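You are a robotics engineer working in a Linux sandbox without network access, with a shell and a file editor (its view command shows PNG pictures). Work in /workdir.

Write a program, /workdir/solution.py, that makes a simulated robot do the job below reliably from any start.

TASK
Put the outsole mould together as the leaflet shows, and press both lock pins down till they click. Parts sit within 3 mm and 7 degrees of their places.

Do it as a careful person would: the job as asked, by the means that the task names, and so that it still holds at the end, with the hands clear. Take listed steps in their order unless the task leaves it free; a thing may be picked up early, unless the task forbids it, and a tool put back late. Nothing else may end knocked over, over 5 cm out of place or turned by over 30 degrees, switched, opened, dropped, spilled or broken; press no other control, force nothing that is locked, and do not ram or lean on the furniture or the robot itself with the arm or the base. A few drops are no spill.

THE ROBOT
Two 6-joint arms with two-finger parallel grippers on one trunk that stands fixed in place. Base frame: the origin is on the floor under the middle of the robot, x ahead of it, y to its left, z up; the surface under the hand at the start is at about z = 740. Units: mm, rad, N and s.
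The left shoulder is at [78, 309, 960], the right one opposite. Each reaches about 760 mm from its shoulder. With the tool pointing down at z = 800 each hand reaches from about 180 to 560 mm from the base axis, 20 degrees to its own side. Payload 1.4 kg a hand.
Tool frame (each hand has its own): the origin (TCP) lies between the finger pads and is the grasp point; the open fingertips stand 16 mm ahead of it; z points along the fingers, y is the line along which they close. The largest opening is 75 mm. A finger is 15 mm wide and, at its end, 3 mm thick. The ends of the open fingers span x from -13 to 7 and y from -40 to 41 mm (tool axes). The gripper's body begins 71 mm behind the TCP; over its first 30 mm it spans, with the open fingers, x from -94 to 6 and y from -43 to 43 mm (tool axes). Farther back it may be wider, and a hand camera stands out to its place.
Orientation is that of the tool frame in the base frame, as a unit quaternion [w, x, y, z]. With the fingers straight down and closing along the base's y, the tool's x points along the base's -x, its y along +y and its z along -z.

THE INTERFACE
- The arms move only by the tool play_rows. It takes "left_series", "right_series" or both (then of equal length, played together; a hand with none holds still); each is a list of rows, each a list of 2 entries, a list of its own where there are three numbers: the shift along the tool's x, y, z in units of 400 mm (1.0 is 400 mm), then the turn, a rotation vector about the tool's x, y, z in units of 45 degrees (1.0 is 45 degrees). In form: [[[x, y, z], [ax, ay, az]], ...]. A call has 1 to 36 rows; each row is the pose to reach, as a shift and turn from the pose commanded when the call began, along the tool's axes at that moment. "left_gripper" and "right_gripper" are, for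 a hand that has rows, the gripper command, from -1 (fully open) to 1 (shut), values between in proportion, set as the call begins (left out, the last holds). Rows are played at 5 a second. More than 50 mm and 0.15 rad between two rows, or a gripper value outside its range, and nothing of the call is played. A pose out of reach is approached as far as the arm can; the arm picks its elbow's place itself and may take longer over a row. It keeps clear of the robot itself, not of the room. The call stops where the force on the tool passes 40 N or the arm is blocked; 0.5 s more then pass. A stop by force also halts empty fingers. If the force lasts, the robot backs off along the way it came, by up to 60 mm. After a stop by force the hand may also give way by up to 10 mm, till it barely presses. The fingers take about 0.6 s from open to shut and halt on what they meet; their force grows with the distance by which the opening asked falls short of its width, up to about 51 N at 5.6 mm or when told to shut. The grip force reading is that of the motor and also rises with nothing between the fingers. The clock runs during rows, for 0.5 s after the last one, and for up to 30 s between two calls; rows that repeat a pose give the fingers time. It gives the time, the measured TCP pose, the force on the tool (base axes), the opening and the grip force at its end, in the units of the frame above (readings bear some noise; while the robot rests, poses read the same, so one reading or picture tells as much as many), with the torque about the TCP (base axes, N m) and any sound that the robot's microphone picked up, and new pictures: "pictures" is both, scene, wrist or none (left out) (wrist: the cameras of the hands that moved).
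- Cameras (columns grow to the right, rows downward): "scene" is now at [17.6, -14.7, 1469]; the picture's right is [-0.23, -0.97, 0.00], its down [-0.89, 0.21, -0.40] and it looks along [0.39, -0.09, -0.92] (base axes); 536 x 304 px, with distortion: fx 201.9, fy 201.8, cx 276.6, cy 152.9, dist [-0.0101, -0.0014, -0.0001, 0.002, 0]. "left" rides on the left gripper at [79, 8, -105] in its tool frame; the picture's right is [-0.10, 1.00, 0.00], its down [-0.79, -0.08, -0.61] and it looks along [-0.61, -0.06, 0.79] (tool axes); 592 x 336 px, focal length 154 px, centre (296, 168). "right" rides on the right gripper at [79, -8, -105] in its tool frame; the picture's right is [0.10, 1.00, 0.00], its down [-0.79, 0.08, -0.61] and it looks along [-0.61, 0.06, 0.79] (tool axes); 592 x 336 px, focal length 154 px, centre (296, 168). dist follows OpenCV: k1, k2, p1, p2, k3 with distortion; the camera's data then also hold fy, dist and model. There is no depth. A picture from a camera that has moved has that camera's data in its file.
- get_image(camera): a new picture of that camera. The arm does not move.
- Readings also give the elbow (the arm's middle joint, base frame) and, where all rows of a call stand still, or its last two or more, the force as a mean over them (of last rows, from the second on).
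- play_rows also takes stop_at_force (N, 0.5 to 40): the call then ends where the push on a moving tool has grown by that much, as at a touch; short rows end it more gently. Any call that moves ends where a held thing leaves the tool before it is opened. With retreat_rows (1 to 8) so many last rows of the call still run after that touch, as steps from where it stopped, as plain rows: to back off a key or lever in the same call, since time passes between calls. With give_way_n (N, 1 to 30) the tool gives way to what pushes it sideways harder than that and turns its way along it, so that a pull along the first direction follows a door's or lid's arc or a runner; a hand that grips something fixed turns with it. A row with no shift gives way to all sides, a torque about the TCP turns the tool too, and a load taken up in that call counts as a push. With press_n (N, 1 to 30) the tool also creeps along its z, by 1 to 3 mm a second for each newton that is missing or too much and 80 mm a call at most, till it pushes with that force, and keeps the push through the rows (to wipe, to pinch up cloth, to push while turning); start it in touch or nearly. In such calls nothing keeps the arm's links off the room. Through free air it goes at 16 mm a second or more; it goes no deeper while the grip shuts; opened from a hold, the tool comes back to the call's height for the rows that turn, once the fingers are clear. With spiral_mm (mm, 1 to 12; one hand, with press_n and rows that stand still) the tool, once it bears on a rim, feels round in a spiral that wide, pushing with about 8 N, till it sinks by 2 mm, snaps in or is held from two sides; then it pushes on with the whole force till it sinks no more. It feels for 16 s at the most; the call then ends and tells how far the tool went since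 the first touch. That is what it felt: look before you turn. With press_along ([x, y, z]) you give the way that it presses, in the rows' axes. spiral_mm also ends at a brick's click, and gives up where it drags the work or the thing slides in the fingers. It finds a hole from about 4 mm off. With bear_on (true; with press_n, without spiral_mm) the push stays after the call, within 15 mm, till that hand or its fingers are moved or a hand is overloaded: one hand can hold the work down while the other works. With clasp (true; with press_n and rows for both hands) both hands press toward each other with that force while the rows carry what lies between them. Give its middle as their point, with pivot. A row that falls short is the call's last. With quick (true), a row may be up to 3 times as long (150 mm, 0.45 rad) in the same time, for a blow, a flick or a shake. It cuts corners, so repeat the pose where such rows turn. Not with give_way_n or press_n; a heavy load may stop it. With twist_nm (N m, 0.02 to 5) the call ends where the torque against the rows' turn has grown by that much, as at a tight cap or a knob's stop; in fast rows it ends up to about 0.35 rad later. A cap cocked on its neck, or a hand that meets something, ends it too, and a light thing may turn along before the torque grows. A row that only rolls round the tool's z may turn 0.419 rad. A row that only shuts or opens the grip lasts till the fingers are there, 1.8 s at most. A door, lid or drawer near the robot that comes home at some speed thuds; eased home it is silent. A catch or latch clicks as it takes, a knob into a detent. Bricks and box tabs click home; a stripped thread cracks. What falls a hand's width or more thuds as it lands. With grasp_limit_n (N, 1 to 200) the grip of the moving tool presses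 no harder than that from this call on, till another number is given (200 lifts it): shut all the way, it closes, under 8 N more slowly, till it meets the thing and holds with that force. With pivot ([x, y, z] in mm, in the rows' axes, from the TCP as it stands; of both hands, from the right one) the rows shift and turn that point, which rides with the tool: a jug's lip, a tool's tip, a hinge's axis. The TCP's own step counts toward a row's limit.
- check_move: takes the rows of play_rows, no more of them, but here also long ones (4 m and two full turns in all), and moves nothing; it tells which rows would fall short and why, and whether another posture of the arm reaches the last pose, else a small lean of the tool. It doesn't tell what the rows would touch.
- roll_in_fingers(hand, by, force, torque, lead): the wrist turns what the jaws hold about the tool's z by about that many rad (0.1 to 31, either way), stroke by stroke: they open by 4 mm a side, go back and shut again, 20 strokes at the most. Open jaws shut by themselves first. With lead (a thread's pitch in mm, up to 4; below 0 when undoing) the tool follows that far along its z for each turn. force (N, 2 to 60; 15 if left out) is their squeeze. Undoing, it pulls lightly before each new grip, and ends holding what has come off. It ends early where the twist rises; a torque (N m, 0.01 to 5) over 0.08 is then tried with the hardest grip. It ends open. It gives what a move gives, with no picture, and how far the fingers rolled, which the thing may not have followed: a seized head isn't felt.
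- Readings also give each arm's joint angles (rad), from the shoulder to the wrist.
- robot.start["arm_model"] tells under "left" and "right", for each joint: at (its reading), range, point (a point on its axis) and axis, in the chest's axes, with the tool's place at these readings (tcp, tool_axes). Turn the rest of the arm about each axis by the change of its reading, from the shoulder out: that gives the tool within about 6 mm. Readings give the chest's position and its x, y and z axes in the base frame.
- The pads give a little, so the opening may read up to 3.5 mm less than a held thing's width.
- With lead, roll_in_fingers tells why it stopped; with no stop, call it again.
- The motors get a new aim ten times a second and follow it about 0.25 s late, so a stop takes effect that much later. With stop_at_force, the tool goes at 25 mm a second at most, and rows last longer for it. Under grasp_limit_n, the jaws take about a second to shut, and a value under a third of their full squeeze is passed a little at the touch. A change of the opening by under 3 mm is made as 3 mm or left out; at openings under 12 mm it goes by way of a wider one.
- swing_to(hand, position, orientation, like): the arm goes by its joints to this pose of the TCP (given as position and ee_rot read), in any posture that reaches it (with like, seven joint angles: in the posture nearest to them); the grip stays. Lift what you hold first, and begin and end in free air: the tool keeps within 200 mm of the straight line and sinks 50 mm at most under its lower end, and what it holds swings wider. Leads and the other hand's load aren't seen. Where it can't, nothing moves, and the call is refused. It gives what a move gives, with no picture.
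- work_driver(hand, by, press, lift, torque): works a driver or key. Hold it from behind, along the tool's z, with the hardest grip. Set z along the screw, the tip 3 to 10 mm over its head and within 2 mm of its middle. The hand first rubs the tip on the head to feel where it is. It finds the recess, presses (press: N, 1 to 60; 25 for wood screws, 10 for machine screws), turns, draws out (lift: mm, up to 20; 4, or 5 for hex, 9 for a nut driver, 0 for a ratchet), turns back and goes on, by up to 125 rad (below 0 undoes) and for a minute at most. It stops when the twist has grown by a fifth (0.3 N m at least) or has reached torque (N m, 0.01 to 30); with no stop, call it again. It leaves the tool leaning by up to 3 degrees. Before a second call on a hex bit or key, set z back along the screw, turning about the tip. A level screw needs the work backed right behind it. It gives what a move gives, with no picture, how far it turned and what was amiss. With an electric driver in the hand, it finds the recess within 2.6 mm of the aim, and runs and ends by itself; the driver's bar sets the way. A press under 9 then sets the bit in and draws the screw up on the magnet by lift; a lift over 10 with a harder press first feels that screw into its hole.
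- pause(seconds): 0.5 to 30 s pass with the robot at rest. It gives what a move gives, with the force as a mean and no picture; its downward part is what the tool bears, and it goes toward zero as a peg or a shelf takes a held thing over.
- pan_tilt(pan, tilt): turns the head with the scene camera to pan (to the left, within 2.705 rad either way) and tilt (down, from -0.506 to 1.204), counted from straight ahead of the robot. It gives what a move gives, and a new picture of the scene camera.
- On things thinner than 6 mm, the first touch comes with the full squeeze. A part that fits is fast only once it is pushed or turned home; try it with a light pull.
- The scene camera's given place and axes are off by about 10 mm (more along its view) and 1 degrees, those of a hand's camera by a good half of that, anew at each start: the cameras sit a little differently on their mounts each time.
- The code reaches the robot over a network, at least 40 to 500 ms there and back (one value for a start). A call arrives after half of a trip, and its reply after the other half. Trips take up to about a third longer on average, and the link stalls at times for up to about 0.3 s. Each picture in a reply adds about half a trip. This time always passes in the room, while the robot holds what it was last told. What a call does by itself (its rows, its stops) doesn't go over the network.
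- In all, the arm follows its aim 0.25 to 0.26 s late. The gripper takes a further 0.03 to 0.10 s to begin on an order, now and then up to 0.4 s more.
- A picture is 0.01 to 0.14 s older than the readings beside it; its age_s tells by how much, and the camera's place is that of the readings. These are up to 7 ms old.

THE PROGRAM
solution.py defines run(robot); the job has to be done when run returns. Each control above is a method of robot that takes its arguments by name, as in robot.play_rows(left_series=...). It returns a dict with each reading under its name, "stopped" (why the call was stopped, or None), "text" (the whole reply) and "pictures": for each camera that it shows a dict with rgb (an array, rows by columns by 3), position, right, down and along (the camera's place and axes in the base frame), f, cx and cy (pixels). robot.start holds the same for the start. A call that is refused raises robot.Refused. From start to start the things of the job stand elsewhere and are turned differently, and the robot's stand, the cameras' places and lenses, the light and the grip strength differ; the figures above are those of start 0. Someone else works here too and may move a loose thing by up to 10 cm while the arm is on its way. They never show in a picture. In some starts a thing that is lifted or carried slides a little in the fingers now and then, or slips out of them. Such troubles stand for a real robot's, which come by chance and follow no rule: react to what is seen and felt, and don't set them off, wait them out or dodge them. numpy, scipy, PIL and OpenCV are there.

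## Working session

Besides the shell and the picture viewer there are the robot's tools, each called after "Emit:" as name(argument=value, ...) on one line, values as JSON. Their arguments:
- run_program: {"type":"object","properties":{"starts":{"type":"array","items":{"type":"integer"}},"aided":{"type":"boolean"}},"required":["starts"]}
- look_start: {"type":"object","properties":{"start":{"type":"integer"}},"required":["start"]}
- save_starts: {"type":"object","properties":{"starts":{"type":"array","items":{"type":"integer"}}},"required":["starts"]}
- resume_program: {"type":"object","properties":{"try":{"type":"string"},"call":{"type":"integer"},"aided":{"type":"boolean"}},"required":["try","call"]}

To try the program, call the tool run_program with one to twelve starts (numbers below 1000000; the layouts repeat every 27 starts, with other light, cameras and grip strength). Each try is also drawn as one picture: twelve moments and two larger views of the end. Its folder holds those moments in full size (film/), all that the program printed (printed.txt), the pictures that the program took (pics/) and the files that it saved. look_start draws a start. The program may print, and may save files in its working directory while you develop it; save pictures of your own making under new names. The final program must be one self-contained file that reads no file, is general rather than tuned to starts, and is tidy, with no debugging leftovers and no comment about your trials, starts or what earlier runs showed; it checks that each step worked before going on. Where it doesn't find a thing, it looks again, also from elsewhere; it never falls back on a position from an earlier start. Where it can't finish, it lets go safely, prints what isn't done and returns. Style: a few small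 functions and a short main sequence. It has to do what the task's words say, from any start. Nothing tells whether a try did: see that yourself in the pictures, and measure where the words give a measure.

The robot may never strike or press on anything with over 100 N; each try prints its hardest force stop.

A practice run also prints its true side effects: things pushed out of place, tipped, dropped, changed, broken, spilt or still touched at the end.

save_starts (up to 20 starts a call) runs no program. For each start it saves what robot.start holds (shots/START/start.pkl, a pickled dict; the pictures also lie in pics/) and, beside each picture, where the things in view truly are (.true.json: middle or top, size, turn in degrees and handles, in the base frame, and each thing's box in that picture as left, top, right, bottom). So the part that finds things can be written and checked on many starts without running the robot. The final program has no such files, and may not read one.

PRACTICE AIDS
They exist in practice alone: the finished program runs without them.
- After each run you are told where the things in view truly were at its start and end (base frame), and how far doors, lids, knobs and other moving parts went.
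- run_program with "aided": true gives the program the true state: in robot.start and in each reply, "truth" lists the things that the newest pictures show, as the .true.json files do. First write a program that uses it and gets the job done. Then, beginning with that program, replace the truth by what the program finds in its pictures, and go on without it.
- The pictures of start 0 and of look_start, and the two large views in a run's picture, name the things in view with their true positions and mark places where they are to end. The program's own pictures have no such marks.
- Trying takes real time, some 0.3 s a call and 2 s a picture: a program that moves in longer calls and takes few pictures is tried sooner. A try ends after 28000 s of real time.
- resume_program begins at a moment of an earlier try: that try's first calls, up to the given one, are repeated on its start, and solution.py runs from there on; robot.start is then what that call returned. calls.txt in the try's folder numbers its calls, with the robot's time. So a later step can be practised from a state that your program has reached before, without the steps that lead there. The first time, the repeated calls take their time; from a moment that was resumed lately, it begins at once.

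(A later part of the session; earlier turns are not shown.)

```bash
cd /workdir && cat src/10_geometry.py src/20_shapes.py
```

```text
"""Assembles the outsole mould as its leaflet shows and presses both lock pins home.

All places are in the mould's frame: the origin lies on the table under the middle of the base,
x runs from heel to toe, y away from the robot and z up. Units are mm and rad.

The hand cameras are the only measure of place. Known shapes are fitted to the edges in every
picture, and one Kalman filter keeps both the parts' poses and the errors of each arm.
"""
import collections
import contextlib
import functools
import itertools
import math

import cv2
import numpy as np
from scipy.interpolate import CubicSpline
from scipy.spatial.transform import Rotation

DEG = math.pi / 180
UP = np.array([0.0, 0.0, 1.0])
norm = np.linalg.norm


class Trouble(Exception):
    """A step did not work."""


# ---------------------------------------------------------------- geometry

def rot_x(a):
    c, s = math.cos(a), math.sin(a)
    return np.array([[1, 0, 0], [0, c, -s], [0, s, c]])


def rot_y(a):
    c, s = math.cos(a), math.sin(a)
    return np.array([[c, 0, s], [0, 1, 0], [-s, 0, c]])


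def rot_z(a):
    c, s = math.cos(a), math.sin(a)
    return np.array([[c, -s, 0], [s, c, 0], [0, 0, 1]])


def rotation(vector):
    return cv2.Rodrigues(np.array(vector, float))[0]


def rotation_vector(matrix):
    return Rotation.from_matrix(matrix).as_rotvec()


def pose(place=(0, 0, 0), axes=np.eye(3)):
    matrix = np.eye(4)
    matrix[:3, :3], matrix[:3, 3] = axes, place
    return matrix


def inverse(matrix):
    return pose(-matrix[:3, :3].T @ matrix[:3, 3], matrix[:3, :3].T)


def moved(matrix, points):
    return np.asarray(points) @ matrix[:3, :3].T + matrix[:3, 3]


def nudged(matrix, twist):
    """The pose shifted by twist[:3] and turned about its own origin by twist[3:]."""
    return pose(matrix[:3, 3] + twist[:3], rotation(twist[3:]) @ matrix[:3, :3])


def twist_between(start, end):
    return np.r_[end[:3, 3] - start[:3, 3], rotation_vector(end[:3, :3] @ start[:3, :3].T)]


def carried_twist(frame, other):
    """The matrix that gives the twist of another frame which rides on the first."""
    matrix = np.eye(6)
    matrix[:3, 3:] = np.cross(np.eye(3), other[:3, 3] - frame[:3, 3]).T
    return matrix


def raised(matrix, height):
    return pose(UP * height) @ matrix


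def heading(matrix, axis=0):
    return math.atan2(matrix[1, axis], matrix[0, axis])


def wrapped(angle):
    return (angle + math.pi) % (2 * math.pi) - math.pi


def unit(vectors):
    return vectors / np.maximum(norm(vectors, axis=-1, keepdims=True), 1e-9)


def hand_axes(yaw, pitch):
    """Fingers down, closing level, and leaning by pitch towards the heading yaw."""
    return rot_z(yaw) @ rot_y(-pitch) @ np.diag([-1.0, 1.0, -1.0])


# ---------------------------------------------------------------- arm kinematics

JOINTS = [(rot_z, 2, (20, 0, 0)), (rot_y, 1, (0, 0, 264)), (rot_y, 1, (245, 0, 60)),
          (rot_y, 1, (74, 0, 0)), (rot_z, 2, (35.3, 0, 0)), (rot_x, 0, (131, 0, -44))]
FLANGE = rot_y(90 * DEG)
JOINT_LOW = np.array([-1.5, -0.3, -1.15, -1.535, -1.535, -2.059])
JOINT_HIGH = np.array([1.5, 2.059, 1.483, 1.535, 1.535, 2.059])


def chain(angles):
    """The tool's pose from the shoulder, and each joint's axis and a point on it."""
    place, axes, pivots, spindles = np.zeros(3), np.eye(3), [], []
    for angle, (turn, axis, link) in zip(angles, JOINTS):
        pivots.append(place)
        spindles.append(axes[:, axis])
        axes = axes @ turn(angle)
        place = place + axes @ link
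    return pose(place, axes @ FLANGE), np.array(spindles), np.array(pivots)


def jacobian(angles):
    tool, spindles, pivots = chain(angles)
    return np.vstack([np.cross(spindles, tool[:3, 3] - pivots).T, spindles.T])


def joint_angles(tools):
    """The joint angles for tool poses given from the shoulder; the arm is stretched if they are too far."""
    x, y, up = np.moveaxis(tools[..., :3, 3] - tools[..., :3, :3] @ (44, 0, 166.3), -1, 0)
    swing, axes = np.arctan2(y, x), tools[..., :3, :3] @ FLANGE.T
    cos, sin = np.cos(swing)[..., None], np.sin(swing)[..., None]
    ahead, across = cos * axes[..., 0, :] + sin * axes[..., 1, :], cos * axes[..., 1, :] - sin * axes[..., 0, :]
    dip = np.arctan2(-axes[..., 2, 0], ahead[..., 0])
    out, up = np.hypot(x, y) - 20 - 74 * np.cos(dip), up + 74 * np.sin(dip)
    forearm = math.hypot(245, 60)
    cosine = (out ** 2 + up ** 2 - 264 ** 2 - forearm ** 2) / (2 * 264 * forearm)
    bend = np.arccos(np.clip(cosine, -1, 1))
    shoulder = np.arctan2(out, up) - np.arctan2(forearm * np.sin(bend), 264 + forearm * cosine)
    elbow = bend - math.atan2(245, 60)
    return np.stack([swing, shoulder, elbow, dip - shoulder - elbow, np.arcsin(np.clip(across[..., 0], -1, 1)),
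                     np.arctan2(-across[..., 2], across[..., 1])], -1)


def gravity_torques(angles):
    """Roughly what the arm's own weight asks of each joint, in N m."""
    tool, spindles, pivots = chain(angles)
    centres = np.vstack([(pivots[1:4] + pivots[2:5]) / 2, pivots[4], moved(tool, (-35, 0, -90))])
    weights = np.array([14.4, 9.6, 4.6, 3.9, 7.8])[:, None] * -UP / 1000
    return np.array([0] + [np.cross(centres[j - 1:] - pivots[j], weights[j - 1:]).sum(0) @ spindles[j]
                           for j in range(1, 6)])


# ---------------------------------------------------------------- shapes

def circle(radius, x=0.0, y=0.0):
    angles = np.linspace(0, 2 * math.pi, int(12 + 1.5 * radius), endpoint=False)
    radius /= math.cos(angles[1] / 2)
    return np.c_[x + radius * np.cos(angles), y + radius * np.sin(angles)]


def rectangle(length, width, x=0.0, y=0.0):
    return np.array([[-1, -1], [1, -1], [1, 1], [-1, 1]]) * (length / 2, width / 2) + (x, y)


def subdivided(outline, step):
    ends = np.roll(outline, -1, 0)
    return np.vstack([np.linspace(a, b, int(norm(b - a) / step) + 1, endpoint=False)
                      for a, b in zip(outline, ends)])


class Prism:
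    """An upright slab: a counter-clockwise outline with holes, between two heights.

    tone names its colour, and shows tells whether its whole silhouette or only its top stands out.
    """

    def __init__(self, outline, bottom, top, tone, holes=(), shows='silhouette'):
        self.outline = subdivided(outline, 5)
        self.holes = [subdivided(hole[::-1], 5) for hole in holes]
        self.bottom, self.top, self.tone, self.shows = bottom, top, tone, shows
        self.corner = outline.min(0) - 4
        solid = np.zeros(np.ceil((outline.max(0) + 4 - self.corner) * 4).astype(int)[::-1], np.uint8)
        loops = [np.round((loop - self.corner) * 64).astype(np.int32) for loop in [outline, *holes]]
        cv2.fillPoly(solid, loops, 1, shift=4)
        self.volume = solid.sum() / 16 * (top - bottom)
        self.field = (cv2.distanceTransform(1 - solid, cv2.DIST_L2, 5)
                      - cv2.distanceTransform(solid, cv2.DIST_L2, 5)) / 4

    def distance(self, points):
        """How far the points lie outside the slab; below zero inside it."""
        cells = (points[..., :2] - self.corner) * 4
        inside = np.clip(cells, 0, np.array(self.field.shape[::-1]) - 1)
        column, row = np.moveaxis(np.round(inside).astype(int), -1, 0)
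        beside = self.field[row, column] + norm(cells - inside, axis=-1) / 4
        over = np.maximum(points[..., 2] - self.top, self.bottom - points[..., 2])
        return np.where(np.minimum(beside, over) > 0, np.hypot(beside, over), np.maximum(beside, over))

    def hides(self, points, eye):
        """Which of the points this slab hides from the eye."""
        rays = eye - points
        low = np.r_[self.outline.min(0), self.bottom]
        high = np.r_[self.outline.max(0), self.top]
        crossings = (np.array([low, high])[:, None] - points) / np.where(np.abs(rays) < 1e-6, 1e-6, rays)
        enter, leave = np.maximum(crossings.min(0).max(1), 0), np.minimum(crossings.max(0).min(1), 1)
        hidden = enter < leave
        steps = np.linspace(enter[hidden], leave[hidden], 14)[1:-1, :, None]
        hidden[hidden] = (self.distance(points[hidden] + steps * rays[hidden]) < -0.7).any(0)
        return hidden

    def edges(self, eye):
        """Points on the edges that the eye may see, with each edge's direction and outer side."""
        found = []
        for loop in [self.outline] + self.holes * int(eye[2] > self.top):
            ends = np.roll(loop, -1, 0)
            middles, along = (loop + ends) / 2, np.c_[unit(ends - loop), np.zeros(len(loop))]
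            outward = np.cross(along, UP)
            facing = ((eye[:2] - middles) * outward[:, :2]).sum(1) > 0
            top = np.hstack([middles, np.full((len(loop), 1), self.top), along, outward])
            if loop is not self.outline:
                found.append(np.c_[top, np.ones(len(top))])
                continue
            if self.shows == 'top':
                rim = top[np.full(len(top), eye[2] > self.top)]
            else:
                top[:, 8] = 1
                bottom = np.hstack([middles, np.full((len(loop), 1), self.bottom), along, outward - UP])
                corners = np.flatnonzero(facing != np.roll(facing, 1))
                sides = [[*loop[k], z, *UP, *(outward[k] + outward[k - 1])] for k in corners
                         for z in np.arange(self.bottom + 1.5, self.top - 1, 3)]
                rim = np.vstack([top[facing != (eye[2] > self.top)], bottom[facing != (eye[2] < self.bottom)],
                                 np.reshape(sides, (-1, 9))])
            found.append(np.c_[rim, np.zeros(len(rim))])
        return np.vstack(found)


def corner_points(prisms):
    return np.vstack([np.c_[prism.outline, np.full(len(prism.outline), z)]
                      for prism in prisms for z in (prism.bottom, prism.top)])


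SOLE = np.array([
    (-75.8, 0), (-74.5, -7.5), (-70, -14.7), (-61.7, -20), (-50, -22.2), (-35, -21.8), (-20, -21.2),
    (-5, -22.3), (10, -25.8), (25, -29.7), (38, -30.8), (50, -30), (60, -27), (70, -19), (74.7, -10.8),
    (75.8, -3.3), (74.7, 4), (70, 13), (60, 22), (50, 27), (40, 29.5), (30, 30.3), (18.3, 29.7),
    (5, 27.3), (-10, 24.3), (-25, 23), (-35, 22.4), (-45, 22.6), (-55, 21.8), (-63.3, 18.8), (-70, 14.2),
    (-74.2, 7.5)]) * 0.993


def sole(grown):
    """The pocket's outline, grown by a margin."""
    loop = np.vstack([SOLE, SOLE[0]])
    lengths = np.r_[0, np.cumsum(norm(np.diff(loop, axis=0), axis=1))]
    curve = CubicSpline(lengths, loop, bc_type='periodic')
    steps = np.linspace(0, lengths[-1], 110, endpoint=False)
    return curve(steps) + grown * unit(curve(steps, 1))[:, ::-1] * (1, -1)


def cut(outline, start, end):
    """The part of an outline between two values of x."""
    for limit, side in ((start, 1), (end, -1)):
        kept = []
        for a, b in zip(outline, np.roll(outline, -1, 0)):
            if side * (a[0] - limit) >= 0:
                kept.append(a)
            if (a[0] - limit) * (b[0] - limit) < 0:
                kept.append(a + (b - a) * (limit - a[0]) / (b[0] - a[0]))
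        outline = np.array(kept)
    return outline


def eared_sole():
    """The outline of frame and lid: the sole with an ear for the pins at each end."""
    rim, ear = sole(7.3), 12.6
    angles = np.linspace(-90, 90, 11) * DEG
    tip = np.c_[119.3 + ear * np.cos(angles), ear * np.sin(angles)]
    near = cut(rim[:, ::-1], -99, -ear)[:, ::-1]
    far = cut(rim[:, ::-1], ear, 99)[:, ::-1]
    near, far = np.roll(near, -near[:, 0].argmin(), 0), np.roll(far, -far[:, 0].argmax(), 0)
    return np.vstack([near, tip, far, -tip])


BASE_TOP, POCKET_FLOOR, LID_TOP, RACK_TOP = 28, 23, 58, 34
GUIDE_X, LOCK_X, BUSH_X, VENT_X, STAMP_AT = 94, 119, -36, (-66, 58), (-10.3, 1.1)
PLATE_X = {'heel': (-74.7, -30.2), 'arch': (-29.5, 7.2), 'ball': (7.9, 41.5), 'toe': (42.2, 74.7)}
RACK_SEATS = {'vent': (-129, -95), 'bush': (-55,), 'guide pin': (79, 119)}


def plate(name, holes=()):
    outline = cut(sole(-0.7), *PLATE_X[name])
    return Prism(outline - (np.mean(PLATE_X[name]), 0), 0, 14, 'green', holes)


PIN_HOLES = [circle(radius, side * x) for radius, x in ((5, GUIDE_X), (4, LOCK_X)) for side in (-1, 1)]
LID_HOLES = [circle(5.3, BUSH_X)] + [circle(3.6, x) for x in VENT_X]
SHAPES = {
    'base': [Prism(rectangle(297.8, 119.3), POCKET_FLOOR, BASE_TOP, 'pale', PIN_HOLES + [sole(0)], 'top'),
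             Prism(rectangle(297.8, 119.3), 0, POCKET_FLOOR, None, PIN_HOLES + [circle(6.3, *STAMP_AT)])],
    'stamp': [Prism(circle(5.6), 0, 21, 'yellow')],
    'heel': [plate('heel'), Prism(circle(2.4), 16, 24, None), Prism(circle(5), 14, 16, None)],
    'arch': [plate('arch', [circle(6.8, 0.8, 1.1)])],
    'ball': [plate('ball')],
    'toe': [plate('toe')],
    'filler': [Prism(circle(12), 0, 10, 'brown', [circle(3.2)])],
    'frame': [Prism(eared_sole(), 0, 22, 'pale', PIN_HOLES + [sole(0)], 'top')],
    'lid': [Prism(eared_sole(), 0, 8, 'pale', PIN_HOLES + LID_HOLES, 'top'),
            Prism(rectangle(36, 12.5, 4.2), 8, 30, 'dark')],
    'rack': [Prism(rectangle(300, 36), 0, RACK_TOP, 'brown', [circle(4, -9), circle(4, 37)])],
    'leaflet foot': [Prism(rectangle(425, 16, y=8), 0, 0.1, 'paper', shows='top')],
    'leaflet': [Prism(rectangle(430, 290, y=145), -150, 0, None)],
    'robot': [Prism(rectangle(100, 960, x=142), 0, 868, None)] + [Prism(circle(72, 60, y), 0, 1050, None) for y in (-300, 300)],
    'next workplace': [Prism(rectangle(200, 600), 0, 45, None)],
    'guide pin': [Prism(circle(4.9), 0, 55, 'steel')],
    'vent': [Prism(circle(6.5), 7, 19.5, 'copper'), Prism(circle(3.1), 0.5, 7, 'copper')],
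    'bush': [Prism(circle(12), 7, 25.5, 'yellow'), Prism(circle(4.8), 0.5, 7, 'yellow')],
    'lock pin': [Prism(circle(10), 45, 60, 'red'), Prism(circle(3.4), 2, 45, 'steel')],
}
SHAPES['stocked rack'] = SHAPES['rack'] + [Prism(circle(12, *RACK_SEATS['bush']), RACK_TOP, RACK_TOP + 18.5, 'yellow')]
ROUND = ('stamp', 'filler', 'guide pin', 'vent', 'bush', 'lock pin')


def rests(name):
    """The ways in which a part may lie on the table, the usual one first, with its first prism over the origin."""
    prism = SHAPES[name][0]
    lying = pose((-(prism.bottom + prism.top) / 2, 0, prism.outline[0, 0]), rot_y(90 * DEG))
    headlong = pose(UP * prism.top, rot_y(180 * DEG))
    return {'stamp': [pose(), lying], 'guide pin': [lying, pose()], 'lock pin': [lying, headlong],
            'vent': [lying, headlong, pose()], 'bush': [lying, headlong, pose()]}.get(name, [pose()])
```

```bash
cd /workdir && cat src/30_vision.py src/50_arm.py
```

```text
# ---------------------------------------------------------------- pictures

FINGER_RIDGE = np.array([(6.9, 3.05, 14), (7, 7.4, -11), (7.3, 23.7, -50)])
FINGER_BACK = np.array([(-12.8, 0.92, 13), (-42.6, 0.92, -34)])
FINGER_END = np.array([(6.9, 0.9, 16.1), (6.9, 1.8, 16.1)])
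FINGER_OUTLINE = np.array([*FINGER_END, *FINGER_RIDGE, (9, 24, -72), (-55, 0, -56), *FINGER_BACK[::-1]])
BODY_FRONT = np.array([(7, -52, -56), (7, 52, -56), (25, 62, -95), (25, -62, -95)])
BODY = np.array(list(itertools.product((-94, 25), (-52, 52), (-62, -160))))
GREYS = ('pale', 'paper', 'steel')
TABLE_FRONT, TABLE_BACK, TABLE_END = -240, 340, 488


def finger_points(points, width, side):
    return (np.asarray(points, float) + (0, width / 2, 0)) * (1, side, 1)


def ramp(values, low, high):
    return np.clip((values - low) / (high - low), 0, 1).astype(np.float32)


def sampled(image, pixels):
    pixels = np.float32(pixels)
    return cv2.remap(image, pixels[..., 0], pixels[..., 1], cv2.INTER_CUBIC, borderMode=cv2.BORDER_REPLICATE)


def hidden(points, eye, things):
    """Which of the points one of the things hides from the eye."""
    covered, rays = np.zeros(len(points), bool), unit(points - eye)
    for thing in things:
        back = inverse(thing.where())
        near = norm(np.cross(rays, moved(thing.where(), thing.middle) - eye), axis=1) < norm(thing.extent)
        for prism in thing.prisms if near.any() else ():
            covered[near] |= prism.hides(moved(back, points[near]), moved(back, eye))
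    return covered


class View:
    """A picture from a hand's camera, with its colours judged against the table's."""

    def __init__(self, arm, picture):
        self.arm, self.focal = arm, picture['f']
        self.centre = np.array([picture['cx'], picture['cy']]) - 0.5
        self.rgb = cv2.GaussianBlur(np.float32(picture['rgb']), (0, 0), 0.6)
        self.size = np.array(self.rgb.shape[1::-1])
        self.place()
        logs = np.log(self.rgb + 6)
        colour = np.dstack([logs[..., 0] - logs[..., 1], logs[..., 1] - logs[..., 2], logs[..., 1]])
        warm, yellow, light = np.moveaxis(colour - self.table_colour(colour), -1, 0)
        lit = ramp(light, -2.0, -1.4)
        self.tones = {
            'green': ramp(-warm, 0.15, 0.45),
            'pale': ramp(-yellow - warm, 0.08, 0.25) * ramp(warm, -0.4, -0.25) * lit,
            'paper': ramp(-yellow - warm, 0.04, 0.12) * ramp(light, -0.5, -0.25),
            'steel': ramp(-yellow - warm, 0, 0.2) * ramp(warm, -0.4, -0.25),
            'yellow': ramp(yellow, 0.15, 0.5) * ramp(yellow - warm, 0, 0.25),
            'brown': ramp(warm + yellow, 0.08, 0.24) * ramp(warm, 0.03, 0.1) * ramp(yellow - warm, -0.6, -0.3) * lit,
            'copper': ramp(warm, 0.25, 0.45),
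            'red': ramp(warm - yellow, 0.4, 0.9),
            'dark': 1 - ramp(light, -1.3, -0.6)}

    def place(self):
        """Takes over the filter's present idea of the camera's pose."""
        self.tool, self.mount = self.arm.tool(), self.arm.mount()
        self.camera = self.tool @ self.mount
        mask = np.zeros(self.size[::-1], np.uint8)
        for arm in (self.arm, self.arm.other):
            fingers = [finger_points(FINGER_OUTLINE, arm.width, side) for side in (-1, 1)]
            for part in fingers + [BODY_FRONT if arm is self.arm else BODY]:
                corners = moved(arm.tool(), part)
                if arm is self.arm:
                    cv2.fillPoly(mask, [np.int32(np.round(self.pixels(corners)))], 1)
                elif moved(inverse(self.camera), corners)[:, 2].min() > 20:
                    cv2.fillPoly(mask, [cv2.convexHull(np.int32(np.round(self.pixels(corners))))], 1)
        self.open = cv2.dilate(mask, np.ones((5, 5), np.uint8)) == 0

    def table_colour(self, colour):
        """The commonest colour where the table should be; its hue is kept from picture to picture."""
        rows, columns = np.mgrid[4:self.size[1]:6, 4:self.size[0]:6]
        spots = self.on_level(np.dstack([columns, rows]), 0)
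        seen = colour[rows, columns][self.open[rows, columns] & (np.abs(spots[..., 0] + 80) < 450)
                                     & (np.abs(spots[..., 1] + 40) < 190)]
        hue = self.arm.table_hue
        if hue is None:
            hue = np.median(seen[seen[:, 2] > np.percentile(seen[:, 2], 40), :2], 0)
        alike = seen[norm(seen[:, :2] - hue, axis=1) < 0.08]
        if len(alike) > 150:
            self.arm.table_hue = np.median(alike[:, :2], 0)
            self.arm.table_light = np.percentile(alike[:, 2], 65)
        return np.float32([*self.arm.table_hue, self.arm.table_light])

    def pixels(self, points):
        local = moved(inverse(self.camera), points)
        return local[..., :2] / np.maximum(local[..., 2:], 1) * self.focal + self.centre

    def on_level(self, pixels, height):
        """Where the rays through the pixels meet the level plane at this height."""
        rays = np.concatenate([(pixels - self.centre) / self.focal, np.ones_like(pixels[..., :1])], -1)
        rays = rays @ self.camera[:3, :3].T
        return self.camera[:3, 3] + rays * (height - self.camera[2, 3]) / np.minimum(rays[..., 2:], -0.01)

    def inside(self, pixels):
        return ((pixels > 3) & (pixels < self.size - 4)).all(-1)

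    def shows(self, points):
        """Which points lie in the picture and are not behind the gripper."""
        pixels = self.pixels(points)
        shown = self.inside(pixels)
        shown[shown] = self.open[tuple(np.int32(np.round(pixels[shown])).T[::-1])]
        return shown

    def edge_offsets(self, pixels, normals, tone, spread):
        """How far along each normal the likeliest edge lies, and how clear it is (0 to 1).

        tone is the colour expected on the inner side, or None for an edge of any colours.
        """
        reach = min(2.5 * spread.max() + 1, 16)
        steps = np.arange(-reach - 2, reach + 2.01, 0.5)
        lines = pixels[:, None] + normals[:, None] * steps[:, None]
        colours = sampled(self.rgb, lines)
        rise = norm(colours[:, 2:] - colours[:, :-2], axis=2)
        level = (norm(colours[:, :-6], axis=2) + norm(colours[:, 6:], axis=2)) / 2 + 30
        before, here, after = rise[:, 1:-3], rise[:, 2:-2], rise[:, 3:-1]
        clear = ramp(here / level, 0.02, 0.16 if tone in ('', 'pale', 'paper', 'dark') else 0.07) * (here >= before) * (here > after)
        if tone not in ('', 'steel'):
            tones = sampled(self.tones[tone], lines)
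            clear = clear * ramp(tones[:, :-6] - tones[:, 6:], -0.05 if tone in GREYS else 0.05, 0.3)
        steps = steps[3:-3]
        best = (clear * np.sqrt(here) * np.exp(-0.5 * (steps / spread[:, None]) ** 2)).argmax(1)
        before, here, after, clear = (a[np.arange(len(best)), best] for a in (before, here, after, clear))
        fine = 0.25 * (before - after) / np.minimum(before - 2 * here + after, -1e-6)
        return steps[best] + np.clip(fine, -0.5, 0.5), clear * (np.abs(steps[best]) < 2.5 * spread + 1)

    def plan_view(self, tone, middle, radius, height, step, known):
        """A tone on a level square seen from above: 1 where it is, -1 where not, 0 where unseen or known."""
        unknown = np.ones_like(self.tones[tone])
        for thing in known:
            corners = moved(thing.where(), thing.corners)
            corners = corners[moved(inverse(self.camera), corners)[:, 2] > 15]
            if len(corners) and (tone in GREYS or thing.prisms[0].tone not in GREYS):
                hull = cv2.convexHull(np.int32(np.round(self.pixels(corners))))
                cv2.fillPoly(unknown, [hull], 0)
                cv2.polylines(unknown, [hull], True, 0, 4)
        offsets = np.arange(-round(radius / step), round(radius / step) + 1) * step
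        points = np.stack(np.broadcast_arrays(middle[0] + offsets, middle[1] + offsets[:, None], height), -1)
        pixels = self.pixels(points)
        plan = (2 * sampled(self.tones[tone], pixels) - 1) * (sampled(unknown, pixels) > 0.5) * self.shows(points)
        if radius < 150:
            plan[plan < 0] *= ~hidden(points[plan < 0], self.camera[:3, 3], known)
        return plan

    def shadow(self, points, height):
        """Where the points appear in a plan view at this height."""
        eye = self.camera[:3, 3]
        return (eye + (points - eye) * (height - eye[2]) / np.minimum(points[:, 2:] - eye[2], -5))[:, :2]

    def stencil(self, prisms, where, spot, radius, step):
        """Weights that add up to 1 over a plan view about the spot in which just these prisms stand out."""
        side = 2 * round(radius / step) + 1
        mask = np.zeros((side, side), np.uint8)

        def cells(loop, z):
            flat = self.shadow(moved(where, np.c_[loop, np.full(len(loop), z)]), spot[2])
            return np.int32(np.round(((flat - spot[:2]) / step + side // 2) * 16))

        for prism in prisms:
            loops = [cells(prism.outline, prism.top)]
            if prism.shows == 'silhouette':
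                loops = [cv2.convexHull(np.vstack(loops + [cells(prism.outline, prism.bottom)]))]
            elif prism.bottom == 0:
                loops += [cells(hole, prism.top) for hole in prism.holes]
            cv2.fillPoly(mask, loops, 1, shift=4)
        brush = cv2.getStructuringElement(cv2.MORPH_ELLIPSE, (7, 7))
        outer, inner = cv2.dilate(mask, brush) - mask, mask - cv2.erode(mask, brush, iterations=2)
        return np.float32(inner / max(inner.sum(), 1) - outer / max(outer.sum(), 1)) / 2

    def search(self, name, guess, spot, radius, turns, known=(), more_views=()):
        """The best match for each turn of a guess about a spot, shifted within a radius; best first."""
        prisms = [prism for prism in SHAPES[name] if prism.tone]
        corners = moved(guess, corner_points(prisms))
        spot = np.array([*spot[:2], moved(guess, UP * prisms[0].top)[2]])
        margin = norm(self.shadow(corners, spot[2]) - spot[:2], axis=1).max() * 1.1 + 12
        step = 2.0 if margin > 120 else 1.0
        margin = round(min(margin, 250) / step) * step
        tones = {prism.tone: [like for like in prisms if like.tone == prism.tone] for prism in prisms}
        plans = [np.mean([view.plan_view(tone, spot, radius + margin, spot[2], step, known)
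                          for view in (self, *more_views)], 0) for tone in tones]
        found = []
        for turn in turns:
            where = pose(spot, rot_z(turn)) @ pose(-spot) @ guess
            scores = sum(share * cv2.matchTemplate(plan, self.stencil(alike, where, spot, margin, step), cv2.TM_CCORR)
                         for share, alike, plan in zip((1,) if len(tones) == 1 else (0.7, 0.3), tones.values(), plans))
            _, score, _, cell = cv2.minMaxLoc(scores)
            found.append((score, pose([*(np.array(cell) - len(scores) // 2) * step, 0]) @ where))
        return sorted(found, key=lambda match: -match[0])

    def blobs(self, tone, known):
        """Area and middle of the patches of a tone on the table that the known things do not explain.

        A lock pin's red head may hang over the table's front edge.
        """
        front = TABLE_FRONT - 25 * (tone == 'red')
        plan = np.uint8(self.plan_view(tone, (0, 0), 500, 8, 2, known) > 0.1)
        _, _, stats, middles = cv2.connectedComponentsWithStats(plan)
        return [(4 * area, middle) for area, middle in zip(stats[1:, 4], 2 * middles[1:] - 500)
                if area > 10 and middle[0] < TABLE_END and front < middle[1] < TABLE_BACK
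                and norm(middle - self.camera[:2, 3]) < 430]


# ---------------------------------------------------------------- moving an arm

STICKING = np.array([4, 16, 13, 10, 7, 5]) / 1000
STIFFNESS = np.array([80, 80, 80, 10, 10, 10]) * 1000
LEVERS = np.array([450, 450, 350, 240, 170, 100])
OPEN, EMPTY = 75, 1.5
FINGERTIP = np.array([7, 0, 16])
HAND_BALLS = np.array([(0, 0, 0, 20), (-15, 0, -35, 45), (-44, 0, -90, 68), (60, 0, -105, 35), (-44, 0, -160, 55)])


class Arm(ArmModel):
    """Moves an arm in its joints' terms, leading each joint by what its friction holds back."""

    def __init__(self, robot, name):
        super().__init__(name, robot.start)
        self.robot, self.aim, self.heard, self.failures = robot, self.angles, '', []
        self.leads = np.array([-STICKING, STICKING])
        self.rest = np.array([0.6 * self.side, 0, 0.3, 1.2, 0, 0])

    def solve(self, tools):
        """The joint readings at which the tool truly has these poses."""
        angles = joint_angles(inverse(self.root()) @ tools)
        return angles - self.bias(angles if angles.ndim == 1 else self.angles)

    def bearing(self, point):
        """The heading from the shoulder to a point."""
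        return math.atan2(*(point - self.root()[:3, 3])[1::-1])

    def nearest(self, tool):
        return np.clip(self.solve(tool), JOINT_LOW + 0.03, JOINT_HIGH - 0.03)

    def strain(self, tools):
        """How awkward these poses are for the arm, or how like one that failed; infinite out of reach."""
        angles = self.solve(tools)
        room = np.minimum(angles - JOINT_LOW, JOINT_HIGH - angles)
        cost = (0.1 / np.maximum(room, 0.01)).sum(-1) + 0.7 * np.square(angles[..., 4:]).sum(-1)
        for stretched, scale in ((-0.3, 0.25), (-0.85, 0.07)):
            cost += np.square(np.maximum(stretched - angles[..., 2], 0) / scale)
        cost += sum(10 * np.exp(-np.square(angles - failure).sum(-1) / 0.15) for failure in self.failures)
        return np.where(room.min(-1) > 0.07, cost, np.inf)

    def balls(self, angles):
        """Rows of middle and radius of balls that take in the hand and the forearm."""
        tool, _, pivots = chain(angles)
        middles = np.vstack([moved(tool, HAND_BALLS[:, :3]), np.linspace(pivots[2], pivots[3], 5)])
        return np.c_[moved(self.root(), middles), np.r_[HAND_BALLS[:, 3], np.full(5, 50)]]

    def gap(self, angles):
        """The room that these joint angles leave to the other arm."""
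        mine, theirs = self.balls(angles)[:, None], self.other.balls(self.other.angles)
        return (norm((mine - theirs)[..., :3], axis=2) - (mine + theirs)[..., 3]).min()

    def play(self, aims, width=None, **options):
        """Plays rows through these joint aims."""
        aims = [aim for start, end in zip([self.aim, *aims], aims) for aim in self.sweep(start, end)]
        while len(aims) > 36:
            self.play(aims[:36], width)
            aims = aims[36:]
        start = inverse(chain(self.aim)[0])
        steps = [start @ chain(aim)[0] for aim in aims]
        options[self.name + '_series'] = [[list(step[:3, 3] / 400), list(rotation_vector(step[:3, :3]) / (45 * DEG))]
                                          for step in steps]
        if width is not None:
            options[self.name + '_gripper'] = float(np.clip(1 - 2 * width / OPEN, -1, 1))
        try:
            reply = self.robot.play_rows(**options)
        except self.robot.Refused as refusal:
            raise Trouble(f'the {self.name} arm refused a move: {refusal}') from None
        self.read(reply)
        self.heard += str(reply.get('heard', ''))
        self.aim = self.angles if reply['stopped'] else np.array(aims[-1])
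        if reply['stopped'] or 'out of reach' in reply['text']:
            self.settle_aim()
            if reply['stopped'] or np.abs(self.angles - aims[-1]).max() > 0.04:
                raise Trouble(f"the {self.name} arm fell short: {reply['stopped'] or 'out of reach'}")
        if self.load and self.width < EMPTY:
            raise Trouble(f'the {self.load.name} slipped out of the fingers')
        return reply

    def settle_aim(self):
        """Makes the pose at which the arm stands its commanded pose."""
        tool = self.shoulder @ chain(self.angles)[0]
        turn = np.roll(Rotation.from_matrix(tool[:3, :3]).as_quat(), 1)
        with contextlib.suppress(self.robot.Refused):
            reply = self.robot.swing_to(hand=self.name, position=list(tool[:3, 3]), orientation=list(turn))
            self.aim = self.angles
            self.read(reply)

    def sweep(self, start, end, step=35):
        """Joint aims that lead evenly from start to end."""
        poses = [chain(angles)[0] for angles in np.linspace(start, end, 5)]
        twists = np.array([twist_between(a, b) for a, b in zip(poses, poses[1:])])
        count = 4 * max(norm(twists[:, :3], axis=1).max() / step, norm(twists[:, 3:], axis=1).max() / 0.12)
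        return list(np.linspace(start, end, int(count) + 2)[1:])

    def line(self, start, end, step):
        """Joint aims that keep the tool on the straight line between two poses."""
        twist = twist_between(start, end)
        count = int(max(norm(twist[:3]) / step, norm(twist[3:]) / 0.07)) + 1
        return [self.nearest(nudged(start, twist * (k + 1) / count)) for k in range(count)]

    def loading(self, angles, force, point):
        """How far the aims must lead the joints for a point of the hand to exert this force."""
        push = force @ self.root()[:3, :3]
        return np.r_[push, np.cross(chain(angles)[0][:3, :3] @ point, push)] @ jacobian(angles) / STIFFNESS

    def led(self, path):
        """The aims that lead each joint along a path against its friction and the load, and the share of each lead."""
        def carrying(angles):
            return self.loading(angles, self.load.weight * UP, self.load.pose[:3, 3]) if self.load else 0

        low, high = self.leads
        share, aims = np.clip((self.aim - self.angles - carrying(self.angles) - low) / (high - low), 0, 1), []
        for last, angles in zip([self.angles, *path], path):
            share = np.clip(share + (angles - last) * LEVERS, 0, 1)
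            aims.append(angles + carrying(angles) + low + share * (high - low))
        return aims, share

    def follow(self, path, width=None):
        """Moves along a path through free air and learns the leads from what is missing at its end."""
        aims, share = self.led(path + path[-1:])
        self.play(aims, width)
        missing = path[-1] - self.angles
        if np.abs(missing).max() < 0.025:
            self.leads += 0.3 * np.clip(missing, -0.01, 0.01) * [share == 0, share == 1]
            self.leads = np.clip(self.leads, np.outer((-2, 0.1), STICKING), np.outer((-0.1, 2), STICKING))

    def glide(self, tool, step=8):
        self.follow(self.line(self.tool(), tool, step))

    def creep(self, tool, push, tolerances):
        """Brings the load to its place in a tool pose in small steps, over it first and then down; gives what is left.

        Where it is held up, it pushes harder and harder until it has reached the given push.
        """
        def way(to):
            return (to @ self.load.pose - self.load.where())[:3, 3]

        force, nearest = np.zeros(3), norm(way(tool) / tolerances)
        for _ in range(24):
            if norm(way(tool) / tolerances) < 1 or norm(force) > push:
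                break
            step = raised(tool, max(-way(tool)[2] - 2, 0))
            self.urge([(step, force, 1)] * 2)
            if norm(way(tool) / tolerances) < nearest - 0.6 / min(tolerances):
                force, nearest = force / 2, norm(way(tool) / tolerances)
            else:
                force = force + push / 5.5 * unit(way(step))
        left = way(tool)
        self.settle_aim()
        return left

    def urge(self, steps):
        """Goes through steps of (tool pose, force, rows), loading the joints so that the load or fingertip pushes thus."""
        path, loads, start, before = [], [], self.tool(), np.zeros(3)
        point = self.load.pose[:3, 3] if self.load else FINGERTIP
        for tool, force, rows in steps:
            for share in np.arange(1, rows + 1) / rows:
                path.append(self.nearest(nudged(start, twist_between(start, tool) * share)))
                loads.append(self.loading(path[-1], before + (force - before) * share, point))
            start, before = tool, force
        return self.play(list(np.add(self.led(path)[0], loads)))

    def grip(self, width):
        self.play([self.aim] * 5, width)

    def squeeze(self):
        """Shuts the fingers gently before it shuts them hard, as a blow can fling a tapering part away."""
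        self.settle_aim()
        for limit, rows in ((15, 7), (200, 3)):
            self.play([self.aim] * rows, 0, grasp_limit_n=limit)


# ---------------------------------------------------------------- keeping clear of things

@functools.lru_cache(maxsize=None)
def gripper_points(width):
    """Rows of a point on the hand, in the tool's frame, and the room that it needs."""
    points = []
    for z in (16, 13, 9, 4, -3, -11, -22, -34, -45, -56):
        back = np.interp(z, (-56, -34, 13, 16), (-55, -42.6, -12.8, -8))
        thick = np.interp(z, (-50, -11, 14), (24, 7.4, 3.1))
        room = np.interp(z, (-56, 13), (6, 1))
        for x in np.linspace(back, 7, int((7 - back) / 8) + 2):
            points += [(x, side * (width / 2 + y), z, room) for side in (-1, 1) for y in (0, thick)]
    points += [(x, y, z, 8) for x in np.linspace(-94, 6, 8) for y in np.linspace(-43, 43, 7) for z in (-71, -101)]
    points += [(x, y, -105, 24) for x in (25, 50, 79) for y in (-14, 14)]
    return np.array(points + [(-44, 0, -135, 50), (-44, 0, -175, 60)])


def clearance(points, room, things):
    """The least spare room between these points and the table or any of the things."""
    least = (points[..., 2] - room).min()
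    room = np.broadcast_to(room, points.shape[:-1])
    for thing in things:
        local = moved(inverse(thing.pose), points)
        near = (np.abs(local - thing.middle) < thing.extent + room[..., None] + 25).all(-1)
        if near.any():
            least = min(least, *((prism.distance(local[near]) - room[near]).min() for prism in thing.prisms))
    return least


def hand_clearance(tools, widths, things):
    points = np.vstack([gripper_points(round(width)) for width in widths])
    return clearance(np.array([moved(tool, points[:, :3]) for tool in tools]), points[:, 3], things)
```

```bash
cd /workdir && cat sn.py e.py ed.py mk.sh dev/full.py res.py | cut -c1-260; cat dev/hook.py | cut -c1-260; ls runs | tail -20
```

```text
from core import *
import core,functools
class Fake:
    Refused=Exception
    def __init__(s,st): s.start=st
@functools.lru_cache(2)
def files(run): return pickle.load(open(f'/workdir/runs/{run}/log.pkl','rb')),pickle.load(open(f'/workdir/runs/{run}/snap.pkl','rb'))
def load(run,n):
    (st,L),S=files(run); S=S[n]; c=[x for x in (globals().get('Fitter'),globals().get('Cell')) if x][0](Fake(st)); A={a.name:a for a in c.arms}
    for t in list(c.things): c.remove(t)
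    for name,where,h in S['things']:
        t=c.add(name,where.copy(),np.zeros(6)); t.holder=A.get(h)
        if h: A[h].load=t
    c.base=c.things[0]; c.covariance=np.float64(S['cov'])
    for h,d in S['arms'].items():
        A[h].__dict__.update({k:({kk:vv.copy() for kk,vv in v.items()} if k=='errors' else v) for k,v in d.items()}); A[h].aim=A[h].angles
    a=A[S['arm']]; c.arm=a
    return c,a,View(a,L[n-1][2]['pictures'][a.name])
def ortho(v,M,z,w,h,res):
    u,t=np.meshgrid((np.arange(int(w*res))+.5)/res-w/2,-((np.arange(int(h*res))+.5)/res-h/2))
    P=moved(M,np.stack([u,t,np.full_like(u,z)],-1)); return np.clip(sampled(v.rgb,v.pixels(P))[...,::-1]*150/np.exp(v.arm.table_light),0,255).astype(np.uint8)
def crop(c,v,point,things,half=45,scale=6):
    im=drawview(c,v,[t for t in things if t.prisms[0].tone],scale); x,y=np.int32(v.pixels(np.array(point,float))*scale); im=np.pad(im,((half*scale,)*2,(half*scale,)*2,(0,0)))
    return im[y:y+2*half*scale,x:x+2*half*scale]
from ed import *
p='src/80_skills.py'
sub(p,"""        arm.urge([(tool(-1, -4), 1.5 * side, 5), (tool(-1, -4, 0), 1.5 * side, 6)])
""","""        push = 1.5 * side - 2 * UP
        arm.urge([(tool(1, -6), 0 * UP, 4), (tool(-1, -9), push, 5), (tool(-1, -9, 0), push, 7)])
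""","lays its low edge against one neighbour, and rights it between the two.","slides it down along one neighbour, and rights it between the two.")
def sub(p,*pairs):
    p='/workdir/'+p; s=open(p).read()
    for a,b in zip(pairs[::2],pairs[1::2]):
        assert a in s,(p,a); s=s.replace(a,b)
    open(p,'w').write(s)
def between(p,a,b,new):
    p='/workdir/'+p; s=open(p).read(); i=s.index(a); j=s.index(b,i) if b else len(s); open(p,'w').write(s[:i]+new+s[j:])
#!/bin/bash
cd /workdir; cat src/*.py dev/hook.py "$@" > solution.py; python3 -m py_compile solution.py
main=real_run
# res.py run key [seats expr] : builds solution.py that resumes at a check point
import pickle,sys,base64,zlib,os,numpy as np
run,key=sys.argv[1],eval(sys.argv[2]); n,S=pickle.load(open(f'/workdir/runs/{run}/check.pkl','rb'))[key]
if S.get('base') is None:
    st,L=pickle.load(open(f'/workdir/runs/{run}/log.pkl','rb'))
    for o in [st]+[l[2] for l in L]:
        t=o.get('truth') or []
        b=[x for x in (t['things'] if isinstance(t,dict) else t) if x['name']=='pouring bush']
        if b: S['base']=np.array([b[0]['centre'][0]+104,b[0]['centre'][1]-324.7,740]); break
body=sys.argv[3] if len(sys.argv)>3 else '[c.fit(s) for s in SEATS if s not in c.fitted]; c.park(c.arm)'
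open('/workdir/dev/res.py','w').write(f"import base64,zlib\ndef main(robot):\n    c=restore(robot,pickle.loads(zlib.decompress(base64.b64decode({base64.b64encode(zlib.compress(pickle.dumps(S)))!r}))))\n    {body}\n")
os.system('/workdir/mk.sh '+os.environ.get('X','')+' dev/res.py'); L=pickle.load(open(f'/workdir/runs/{run}/log.pkl','rb'))[1]
print('resume',run,'at call',len(open(f'/workdir/runs/{run}/calls.txt').readlines())-sum('refused' not in l[2] for l in L[n:]))


# ======== development harness
import builtins, pickle, sys, time, traceback
np.set_printoptions(precision=2, suppress=True, linewidth=200)
_out = open('out.txt', 'w')
LOG = []
import re
def dbg(*a): builtins.print(f'[{len(LOG)}]', re.sub(r'(?<=[\[ ]) +','',' '.join(map(str,a))), file=_out, flush=True)
KEYS=set()
class Tap:
    def __init__(s, robot): s._r = robot; s.start = robot.start; s.Refused = robot.Refused; s.last = robot.start
    def __getattr__(s, name):
        f = getattr(s._r, name)
        def call(**kw):
            try: o = f(**kw)
            except s.Refused as e:
                LOG.append((name, kw, {'refused': str(e)})); dbg('REFUSED', name, e); raise
            LOG.append((name, kw, o)); s.last = o
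            if o.get('stopped'): dbg('STOPPED', o['stopped'][:150])
            for line in o['text'].split('\n'):
                if name!='check_move' and re.search('heard|reach',line): dbg('SOUND',line[:150])
            return o
        return call
NAMES={'heel tread plate':'heel','arch tread plate':'arch','ball tread plate':'ball','toe tread plate':'toe','size stamp':'stamp','heel filler':'filler','mould frame':'frame','mould lid':'lid','guide pin':'guide pin','air vent':'vent','pouring bush':'bush','lo
TAP=[]
def all_truth():
    for o in [TAP[0].start]+[l[2] for l in LOG]:
        t=o.get('truth') or []
        yield from (t['things'] if isinstance(t,dict) else t)
BASE=[]
def base_centre():
    if BASE: return BASE[0]
    for t in all_truth():
        if t['name']=='pouring bush': return np.array([t['centre'][0]+104,t['centre'][1]-324.7,740])
def truth_of(thing):
    B=base_centre(); m=moved(thing.where(),thing.middle)
    if B is None: return ''
    t=TAP[0].last.get('truth') or []
    c=[(rot_z(90*DEG)@(t['centre']-B),t) for t in (t['things'] if isinstance(t,dict) else t) if NAMES.get(t['name'])==thing.name]
    if not c: return ''
    p,t=min(c,key=lambda x:norm(x[0]-m)); return f"true err {np.round(m-p,1)} yaw {t['yaw']+90:.0f} tilt {t['tilt']}"
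def show(thing):
    w=thing.where(); return f"{thing.name} {np.round(w[:3,3],1)} yaw {heading(w)/DEG:.1f} up {np.round(w[:2,2]/DEG,1)} {truth_of(thing)}"
def drawview(world,view,things,scale=2,gain=1.2):
    im=cv2.resize(np.clip(view.rgb[...,::-1]*gain,0,255).astype(np.uint8),None,fx=scale,fy=scale,interpolation=cv2.INTER_CUBIC)
    for t in things:
        rows,tones=world.visible_edges(view,t) if t.prisms[0].tone else ([],0)
        if t.name=='leaflet':
            for x,y in view.pixels(moved(t.pose,t.corners[len(t.corners)//2:])): cv2.circle(im,(int(x*scale),int(y*scale)),1,(255,0,0),-1)
        if not len(rows): continue
        px=view.pixels(rows[:,0]); r,n,o,c,s=world.measure(view,t,world.covariance,0)
        for (x,y),oo,cc in zip(px,o,c):
            cv2.circle(im,(int(((x+.5)*scale-.5)*16),int(((y+.5)*scale-.5)*16)),12,(0,255,0) if cc>.3 and abs(oo)<1 else (0,0,255),-1,cv2.LINE_AA,4)
    return im
def wrap(cls,name):
    def deco(f):
        old=getattr(cls,name); setattr(cls,name,lambda s,*a,**k:f(old,s,*a,**k))
    return deco
@wrap(Cell,'look')
def _(old,s,arm,*a,**k):
    E={k:x.copy() for k,x in arm.errors.items()}; v=old(s,arm,*a,**k); E,arm.errors=arm.errors,E; T=arm.tool(); arm.errors=E; e=twist_between(T,arm.tool())
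    dbg('look',arm.name[0],np.round(arm.tool()[:3,3]),'inn',np.round(e[:3],1),' '.join(f'{t.name[:3]}{g*100:.0f}' for t,g in v.shares.items() if g>=0),f'q3 {arm.angles[2]:.1f} |',rel(arm) if arm.load else rel(arm.other) if arm.other.load else '')
    cv2.imwrite(f'o{len(LOG):04d}.jpg',drawview(s,v,s.things)); return v
@wrap(Cell,'recognise')
def _(old,s,view,names,spot,radius,*x):
    o2=s.observe; R=[]
    def obs(v,th,*a,**k): g=o2(v,th,*a,**k); R.append(f'{th[0].name}@{heading(th[0].pose)/DEG:.0f}:{g[0][0]:.2f}'); return g
    s.observe=obs
    try: n,w=old(s,view,names,spot,radius,*x)
    finally: del s.observe
    dbg('  recognise',np.round(spot),' '.join(sorted(R,key=lambda r:-float(r.split(':')[1]))[:3]),'->',n and show(Thing(n,w))); return n,w
SNAP={}
@wrap(Cell,'picture')
def _(old,s,arm):
    v=old(s,arm)
    SNAP[len(LOG)]=dict(arm=arm.name,cov=np.float32(s.covariance),things=[(t.name,t.pose.copy(),t.holder and t.holder.name) for t in s.things],
        arms={a.name:dict(errors={k:e.copy() for k,e in a.errors.items()},angles=a.angles,direction=a.direction,width=a.width,table_hue=a.table_hue,table_light=getattr(a,'table_light',None)) for a in s.arms})
    return v
_init=Trouble.__init__
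def _tinit(s,*a): _init(s,*a); dbg('TROUBLE',*a)
Trouble.__init__=_tinit
def rel(arm):
    t=arm.load
    return f"{t.name} {np.round(t.where()[:3,3],1)} up {np.round(t.where()[:2,2]/DEG,1)} yaw {heading(t.where())/DEG:.1f} {truth_of(t).split(' yaw')[0][5:]}" if t else f"T {np.round(arm.tool()[:3,3],1)}"
WATCH=[]
def watch():
    t=TAP[0].last.get('truth') or []; B=base_centre(); out=''
    for x in (t['things'] if isinstance(t,dict) else t) if WATCH else ():
        n=NAMES.get(x['name']); p=rot_z(90*DEG)@(x['centre']-B)
        if n in('vent','guide pin','lock pin') and p[2]>30 and abs(p[1])<40 and p[0]*WATCH[0]>0 and abs(p[0])<150:
            out+=f"{n[0].upper()}({p[0]:.0f},{p[1]:.0f},{p[2]-30*(n=='lock pin'):.0f})t{x['tilt']}"+(f"y{x['yaw']:.0f} " if n=='vent' else ' ')
    return out
def force(arm): return np.round(rot_z(90*DEG)@TAP[0].last[arm.name+'_wrist_force'],1)
@wrap(Arm,'glide')
def _(old,s,tool,*a,**k):
    r=old(s,tool,*a,**k); e=twist_between(tool,s.tool()); dbg('  glide err',np.round(e[:3],1),np.round(e[3:]/DEG,1),'F',force(s),rel(s)); return r
@wrap(Arm,'grip')
def _(old,s,w,**k):
    T=s.tool(); r=old(s,w,**k); dbg('  grip',round(w,1),'moved',np.round(s.tool()[:3,3]-T[:3,3],1),'w',s.width,rel(s),'leads',np.int32(s.leads.ravel()*1000)); return r
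@wrap(Arm,'squeeze')
def _(old,s):
    T=s.tool(); old(s); dbg('  grip 0 moved',np.round(s.tool()[:3,3]-T[:3,3],1),'w',s.width,rel(s))
CHUNK=[0]
@wrap(Arm,'urge')
def _(old,s,steps,*a,**k):
    if CHUNK[0]:
        def play(aims,**kk):
            del s.play
            for i in range(0,len(aims),CHUNK[0]):
                r=s.play(aims[i:i+CHUNK[0]],**kk); dbg('     .',i+CHUNK[0],'F',force(s),rel(s))
            return r
        s.play=play
    r=old(s,steps,*a,**k)
    if QUIET[0]: QUIET.append('%.1f,%.1f,%.0f'%(*(s.load.where()-steps[-1][0]@s.load.pose)[:2,3],s.load.where()[2,3])+(f'F{norm(steps[-1][1]):.1f}' if norm(steps[-1][1])>.5 else '')); return r
    e=twist_between(steps[-1][0],s.tool()); dbg('  urge  lag',np.round(e[:3],1),np.round(e[3:]/DEG,1),'F',force(s),rel(s),watch()); return r
KIN=[]
@wrap(Arm,'read')
def _(old,s,r):
    old(s,r); KIN.append((len(LOG),s.name,getattr(s,'aim',s.angles).copy(),s.angles.copy(),np.r_[r[s.name+'_wrist_force'],r[s.name+'_torque']],r.get(s.name+'_mean force'),r['t']))
def pitch_of(T): return round(math.atan2(-T[2,0],-T[2,2])/DEG)
def desc(h): return '-' if not h else f'{h.arm.name[0]} c{h.cost:.1f} w{h.width:.0f} p{pitch_of(h.start@h.grip)}/{pitch_of(h.goal@h.grip)} y{heading(-h.start@h.grip)/DEG:.0f}/{heading(-h.goal@h.grip)/DEG:.0f}'
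def state(s):
    return dict(v2=1,cov=s.covariance.copy(),things=[(t.name,t.pose.copy(),t.holder and t.holder.name) for t in s.things],arm=s.arm.name,missing=list(s.missing),fallen=set(s.fallen),origin=s.origin,base=base_centre(),
      locked=[SEATS.index(k) for k in s.locked],fitted=[(SEATS.index(k),s.things.index(t)) for k,t in s.fitted.items()],
      arms={a.name:{k:v for k,v in pickle.loads(pickle.dumps({k:v for k,v in a.__dict__.items() if k not in('robot','load','other')})).items()} for a in s.arms})
def restore(robot,S):
    c=Fitter(robot); A={a.name:a for a in c.arms}
    for t in list(c.things): c.remove(t)
    for name,where,h in S['things']:
        t=c.add(name,where.copy(),np.zeros(6)); t.holder=A.get(h)
        if h: A[h].load=t
    c.locked={SEATS[i] for i in S.get('locked',())}; c.origin=S.get('origin')
    c.base=c.things[0]; c.covariance=S['cov']; c.arm=A[S['arm']]; c.missing=S['missing']; c.fallen=S.get('fallen',set()); BASE.extend([S['base']] if S.get('base') is not None else []); c.fitted={SEATS[i if 'v2' in S else {10:11,11:12,12:10}.get(i,i)]:c.things[
    for h,d in S['arms'].items(): A[h].__dict__.update(d)
    if not c.named('robot'): c.add('robot',c.arms[0].root()@inverse(c.arms[0].shoulder),np.zeros(6))
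    return c
CHECK={}
@wrap(Fitter,'fit')
def _(old,s,seat):
    CHECK[SEATS.index(seat)]=(len(LOG),state(s)); dbg('=====',SEATS.index(seat),seat.name,'t',TAP[0].last['t']); old(s,seat); dbg('===== done',show(s.fitted[seat]))
@wrap(Fitter,'plan')
def _(old,s,thing,seat):
    t0=time.time(); h=old(s,thing,seat)
    if not h: dbg('== no plan',show(thing)); return h
    dbg('== plan',show(thing),'|',desc(h),f'o{h.opening:.0f} tilt{(h.start@h.grip)[2,1]:.2f}','->',h.seat and h.seat.name,np.round(h.goal[:3,3]),f'{time.time()-t0:.1f}s'); return h
@wrap(Fitter,'feel_in')
def _(old,s,arm,seat,goal,way,lean,aside,w):
    dbg('== feel',seat.name,np.round(way[:2],1),round(lean/DEG),aside,'goal',np.round(s.place_of(seat)[:3,3],1)); old(s,arm,seat,goal,way,lean,aside,w)
@wrap(Fitter,'sink')
def _(old,s,*a):
    r=old(s,*a); dbg('== sunk',r,np.round(a[0].load.where()[:3,3]-a[2][:3,3],1),truth_of(a[0].load)); return r
@wrap(Fitter,'check_load')
def _(old,s,arm,*a):
    p=arm.load.pose.copy(); old(s,arm,*a); e=twist_between(p,arm.load.pose)
    if norm(e[:3])>1.5 or norm(e[3:])>2*DEG: dbg('== slid',np.round(e[:3],1),np.round(e[3:]/DEG,1),rel(arm))
@wrap(Fitter,'drag')
def _(old,s,thing):
    CHECK['drag',len(LOG)]=(len(LOG),state(s)); dbg('== drag',show(thing)); old(s,thing); dbg('== dragged',show(thing))
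@wrap(Fitter,'recover')
def _(old,s):
    dbg('== recover',s.arm.width); old(s)
@wrap(Fitter,'press')
def _(old,s,pin):
    CHECK['press',len(s.locked)]=(len(LOG),state(s)); WATCH[:]=[pin.pose[0,3]]; dbg('== press',show(pin)); r=old(s,pin); dbg('== pressed',r,show(pin),watch()); WATCH[:]=[]; return r
@wrap(Fitter,'is_seated')
def _(old,s,thing,seat):
    r=old(s,thing,seat); dbg('== seated',r,show(thing)); return r
real_run=run
@wrap(Fitter,'steer')
def _(old,s,arm,*a):
    old(s,arm,*a); dbg('== steered',rel(arm),watch())
@wrap(Fitter,'thread')
def _(old,s,arm,seat,stance):
    WATCH[:]=[seat.place[0]]; CHECK['thread',SEATS.index(seat)]=(len(LOG),state(s)); dbg('== thread')
    try: old(s,arm,seat,stance); dbg('== caught',rel(arm),watch())
    finally: WATCH[:]=[]
QUIET=[0]
@wrap(Arm,'creep')
def _(old,s,tool,push,tol):
    n=len(LOG); QUIET[:]=[1]
    try: r=old(s,tool,push,tol)
    finally: trace=QUIET[1:]; QUIET[:]=[0]
    dbg('  creep',len(LOG)-n,np.round(-r,1),rel(s),watch(),' '.join(trace)); return r
@wrap(Fitter,'watch')
def _(old,s,arm):
    old(s,arm); dbg('== watch',[(np.round(w.tool()[:3,3]),round(w.gap(w.angles)),round(norm((w.tool()@w.mount())[:3,3]-arm.load.where()[:3,3])),round(math.acos(abs(w.tool()[:3,1]@arm.tool()[:3,1]))/DEG),pitch_of(w.tool())) for w in s.watchers])
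@wrap(Fitter,'mend')
def _(old,s):
    CHECK['mend',len(s.locked)]=(len(LOG),state(s)); dbg('===== mend'); old(s)
def run(robot):
    tap = Tap(robot)
    TAP.append(tap)
    try: main(tap)
    except Exception:
        dbg(traceback.format_exc()[-700:]); builtins.print(traceback.format_exc()[-150:])
    finally: pickle.dump((dict(robot.start), LOG), open('log.pkl', 'wb')); pickle.dump(SNAP,open('snap.pkl','wb')); pickle.dump(KIN,open('kin.pkl','wb')); pickle.dump(CHECK,open('check.pkl','wb'))
064_start9
065_start9
066_start9
067_start9
068_start8
069_start10
070_start10
071_start10
072_start14
072_start15
072_start16
072_start8
073_start0
073_start10
073_start17
073_start18
074_start10
074_start14
074_start15
074_start17
```

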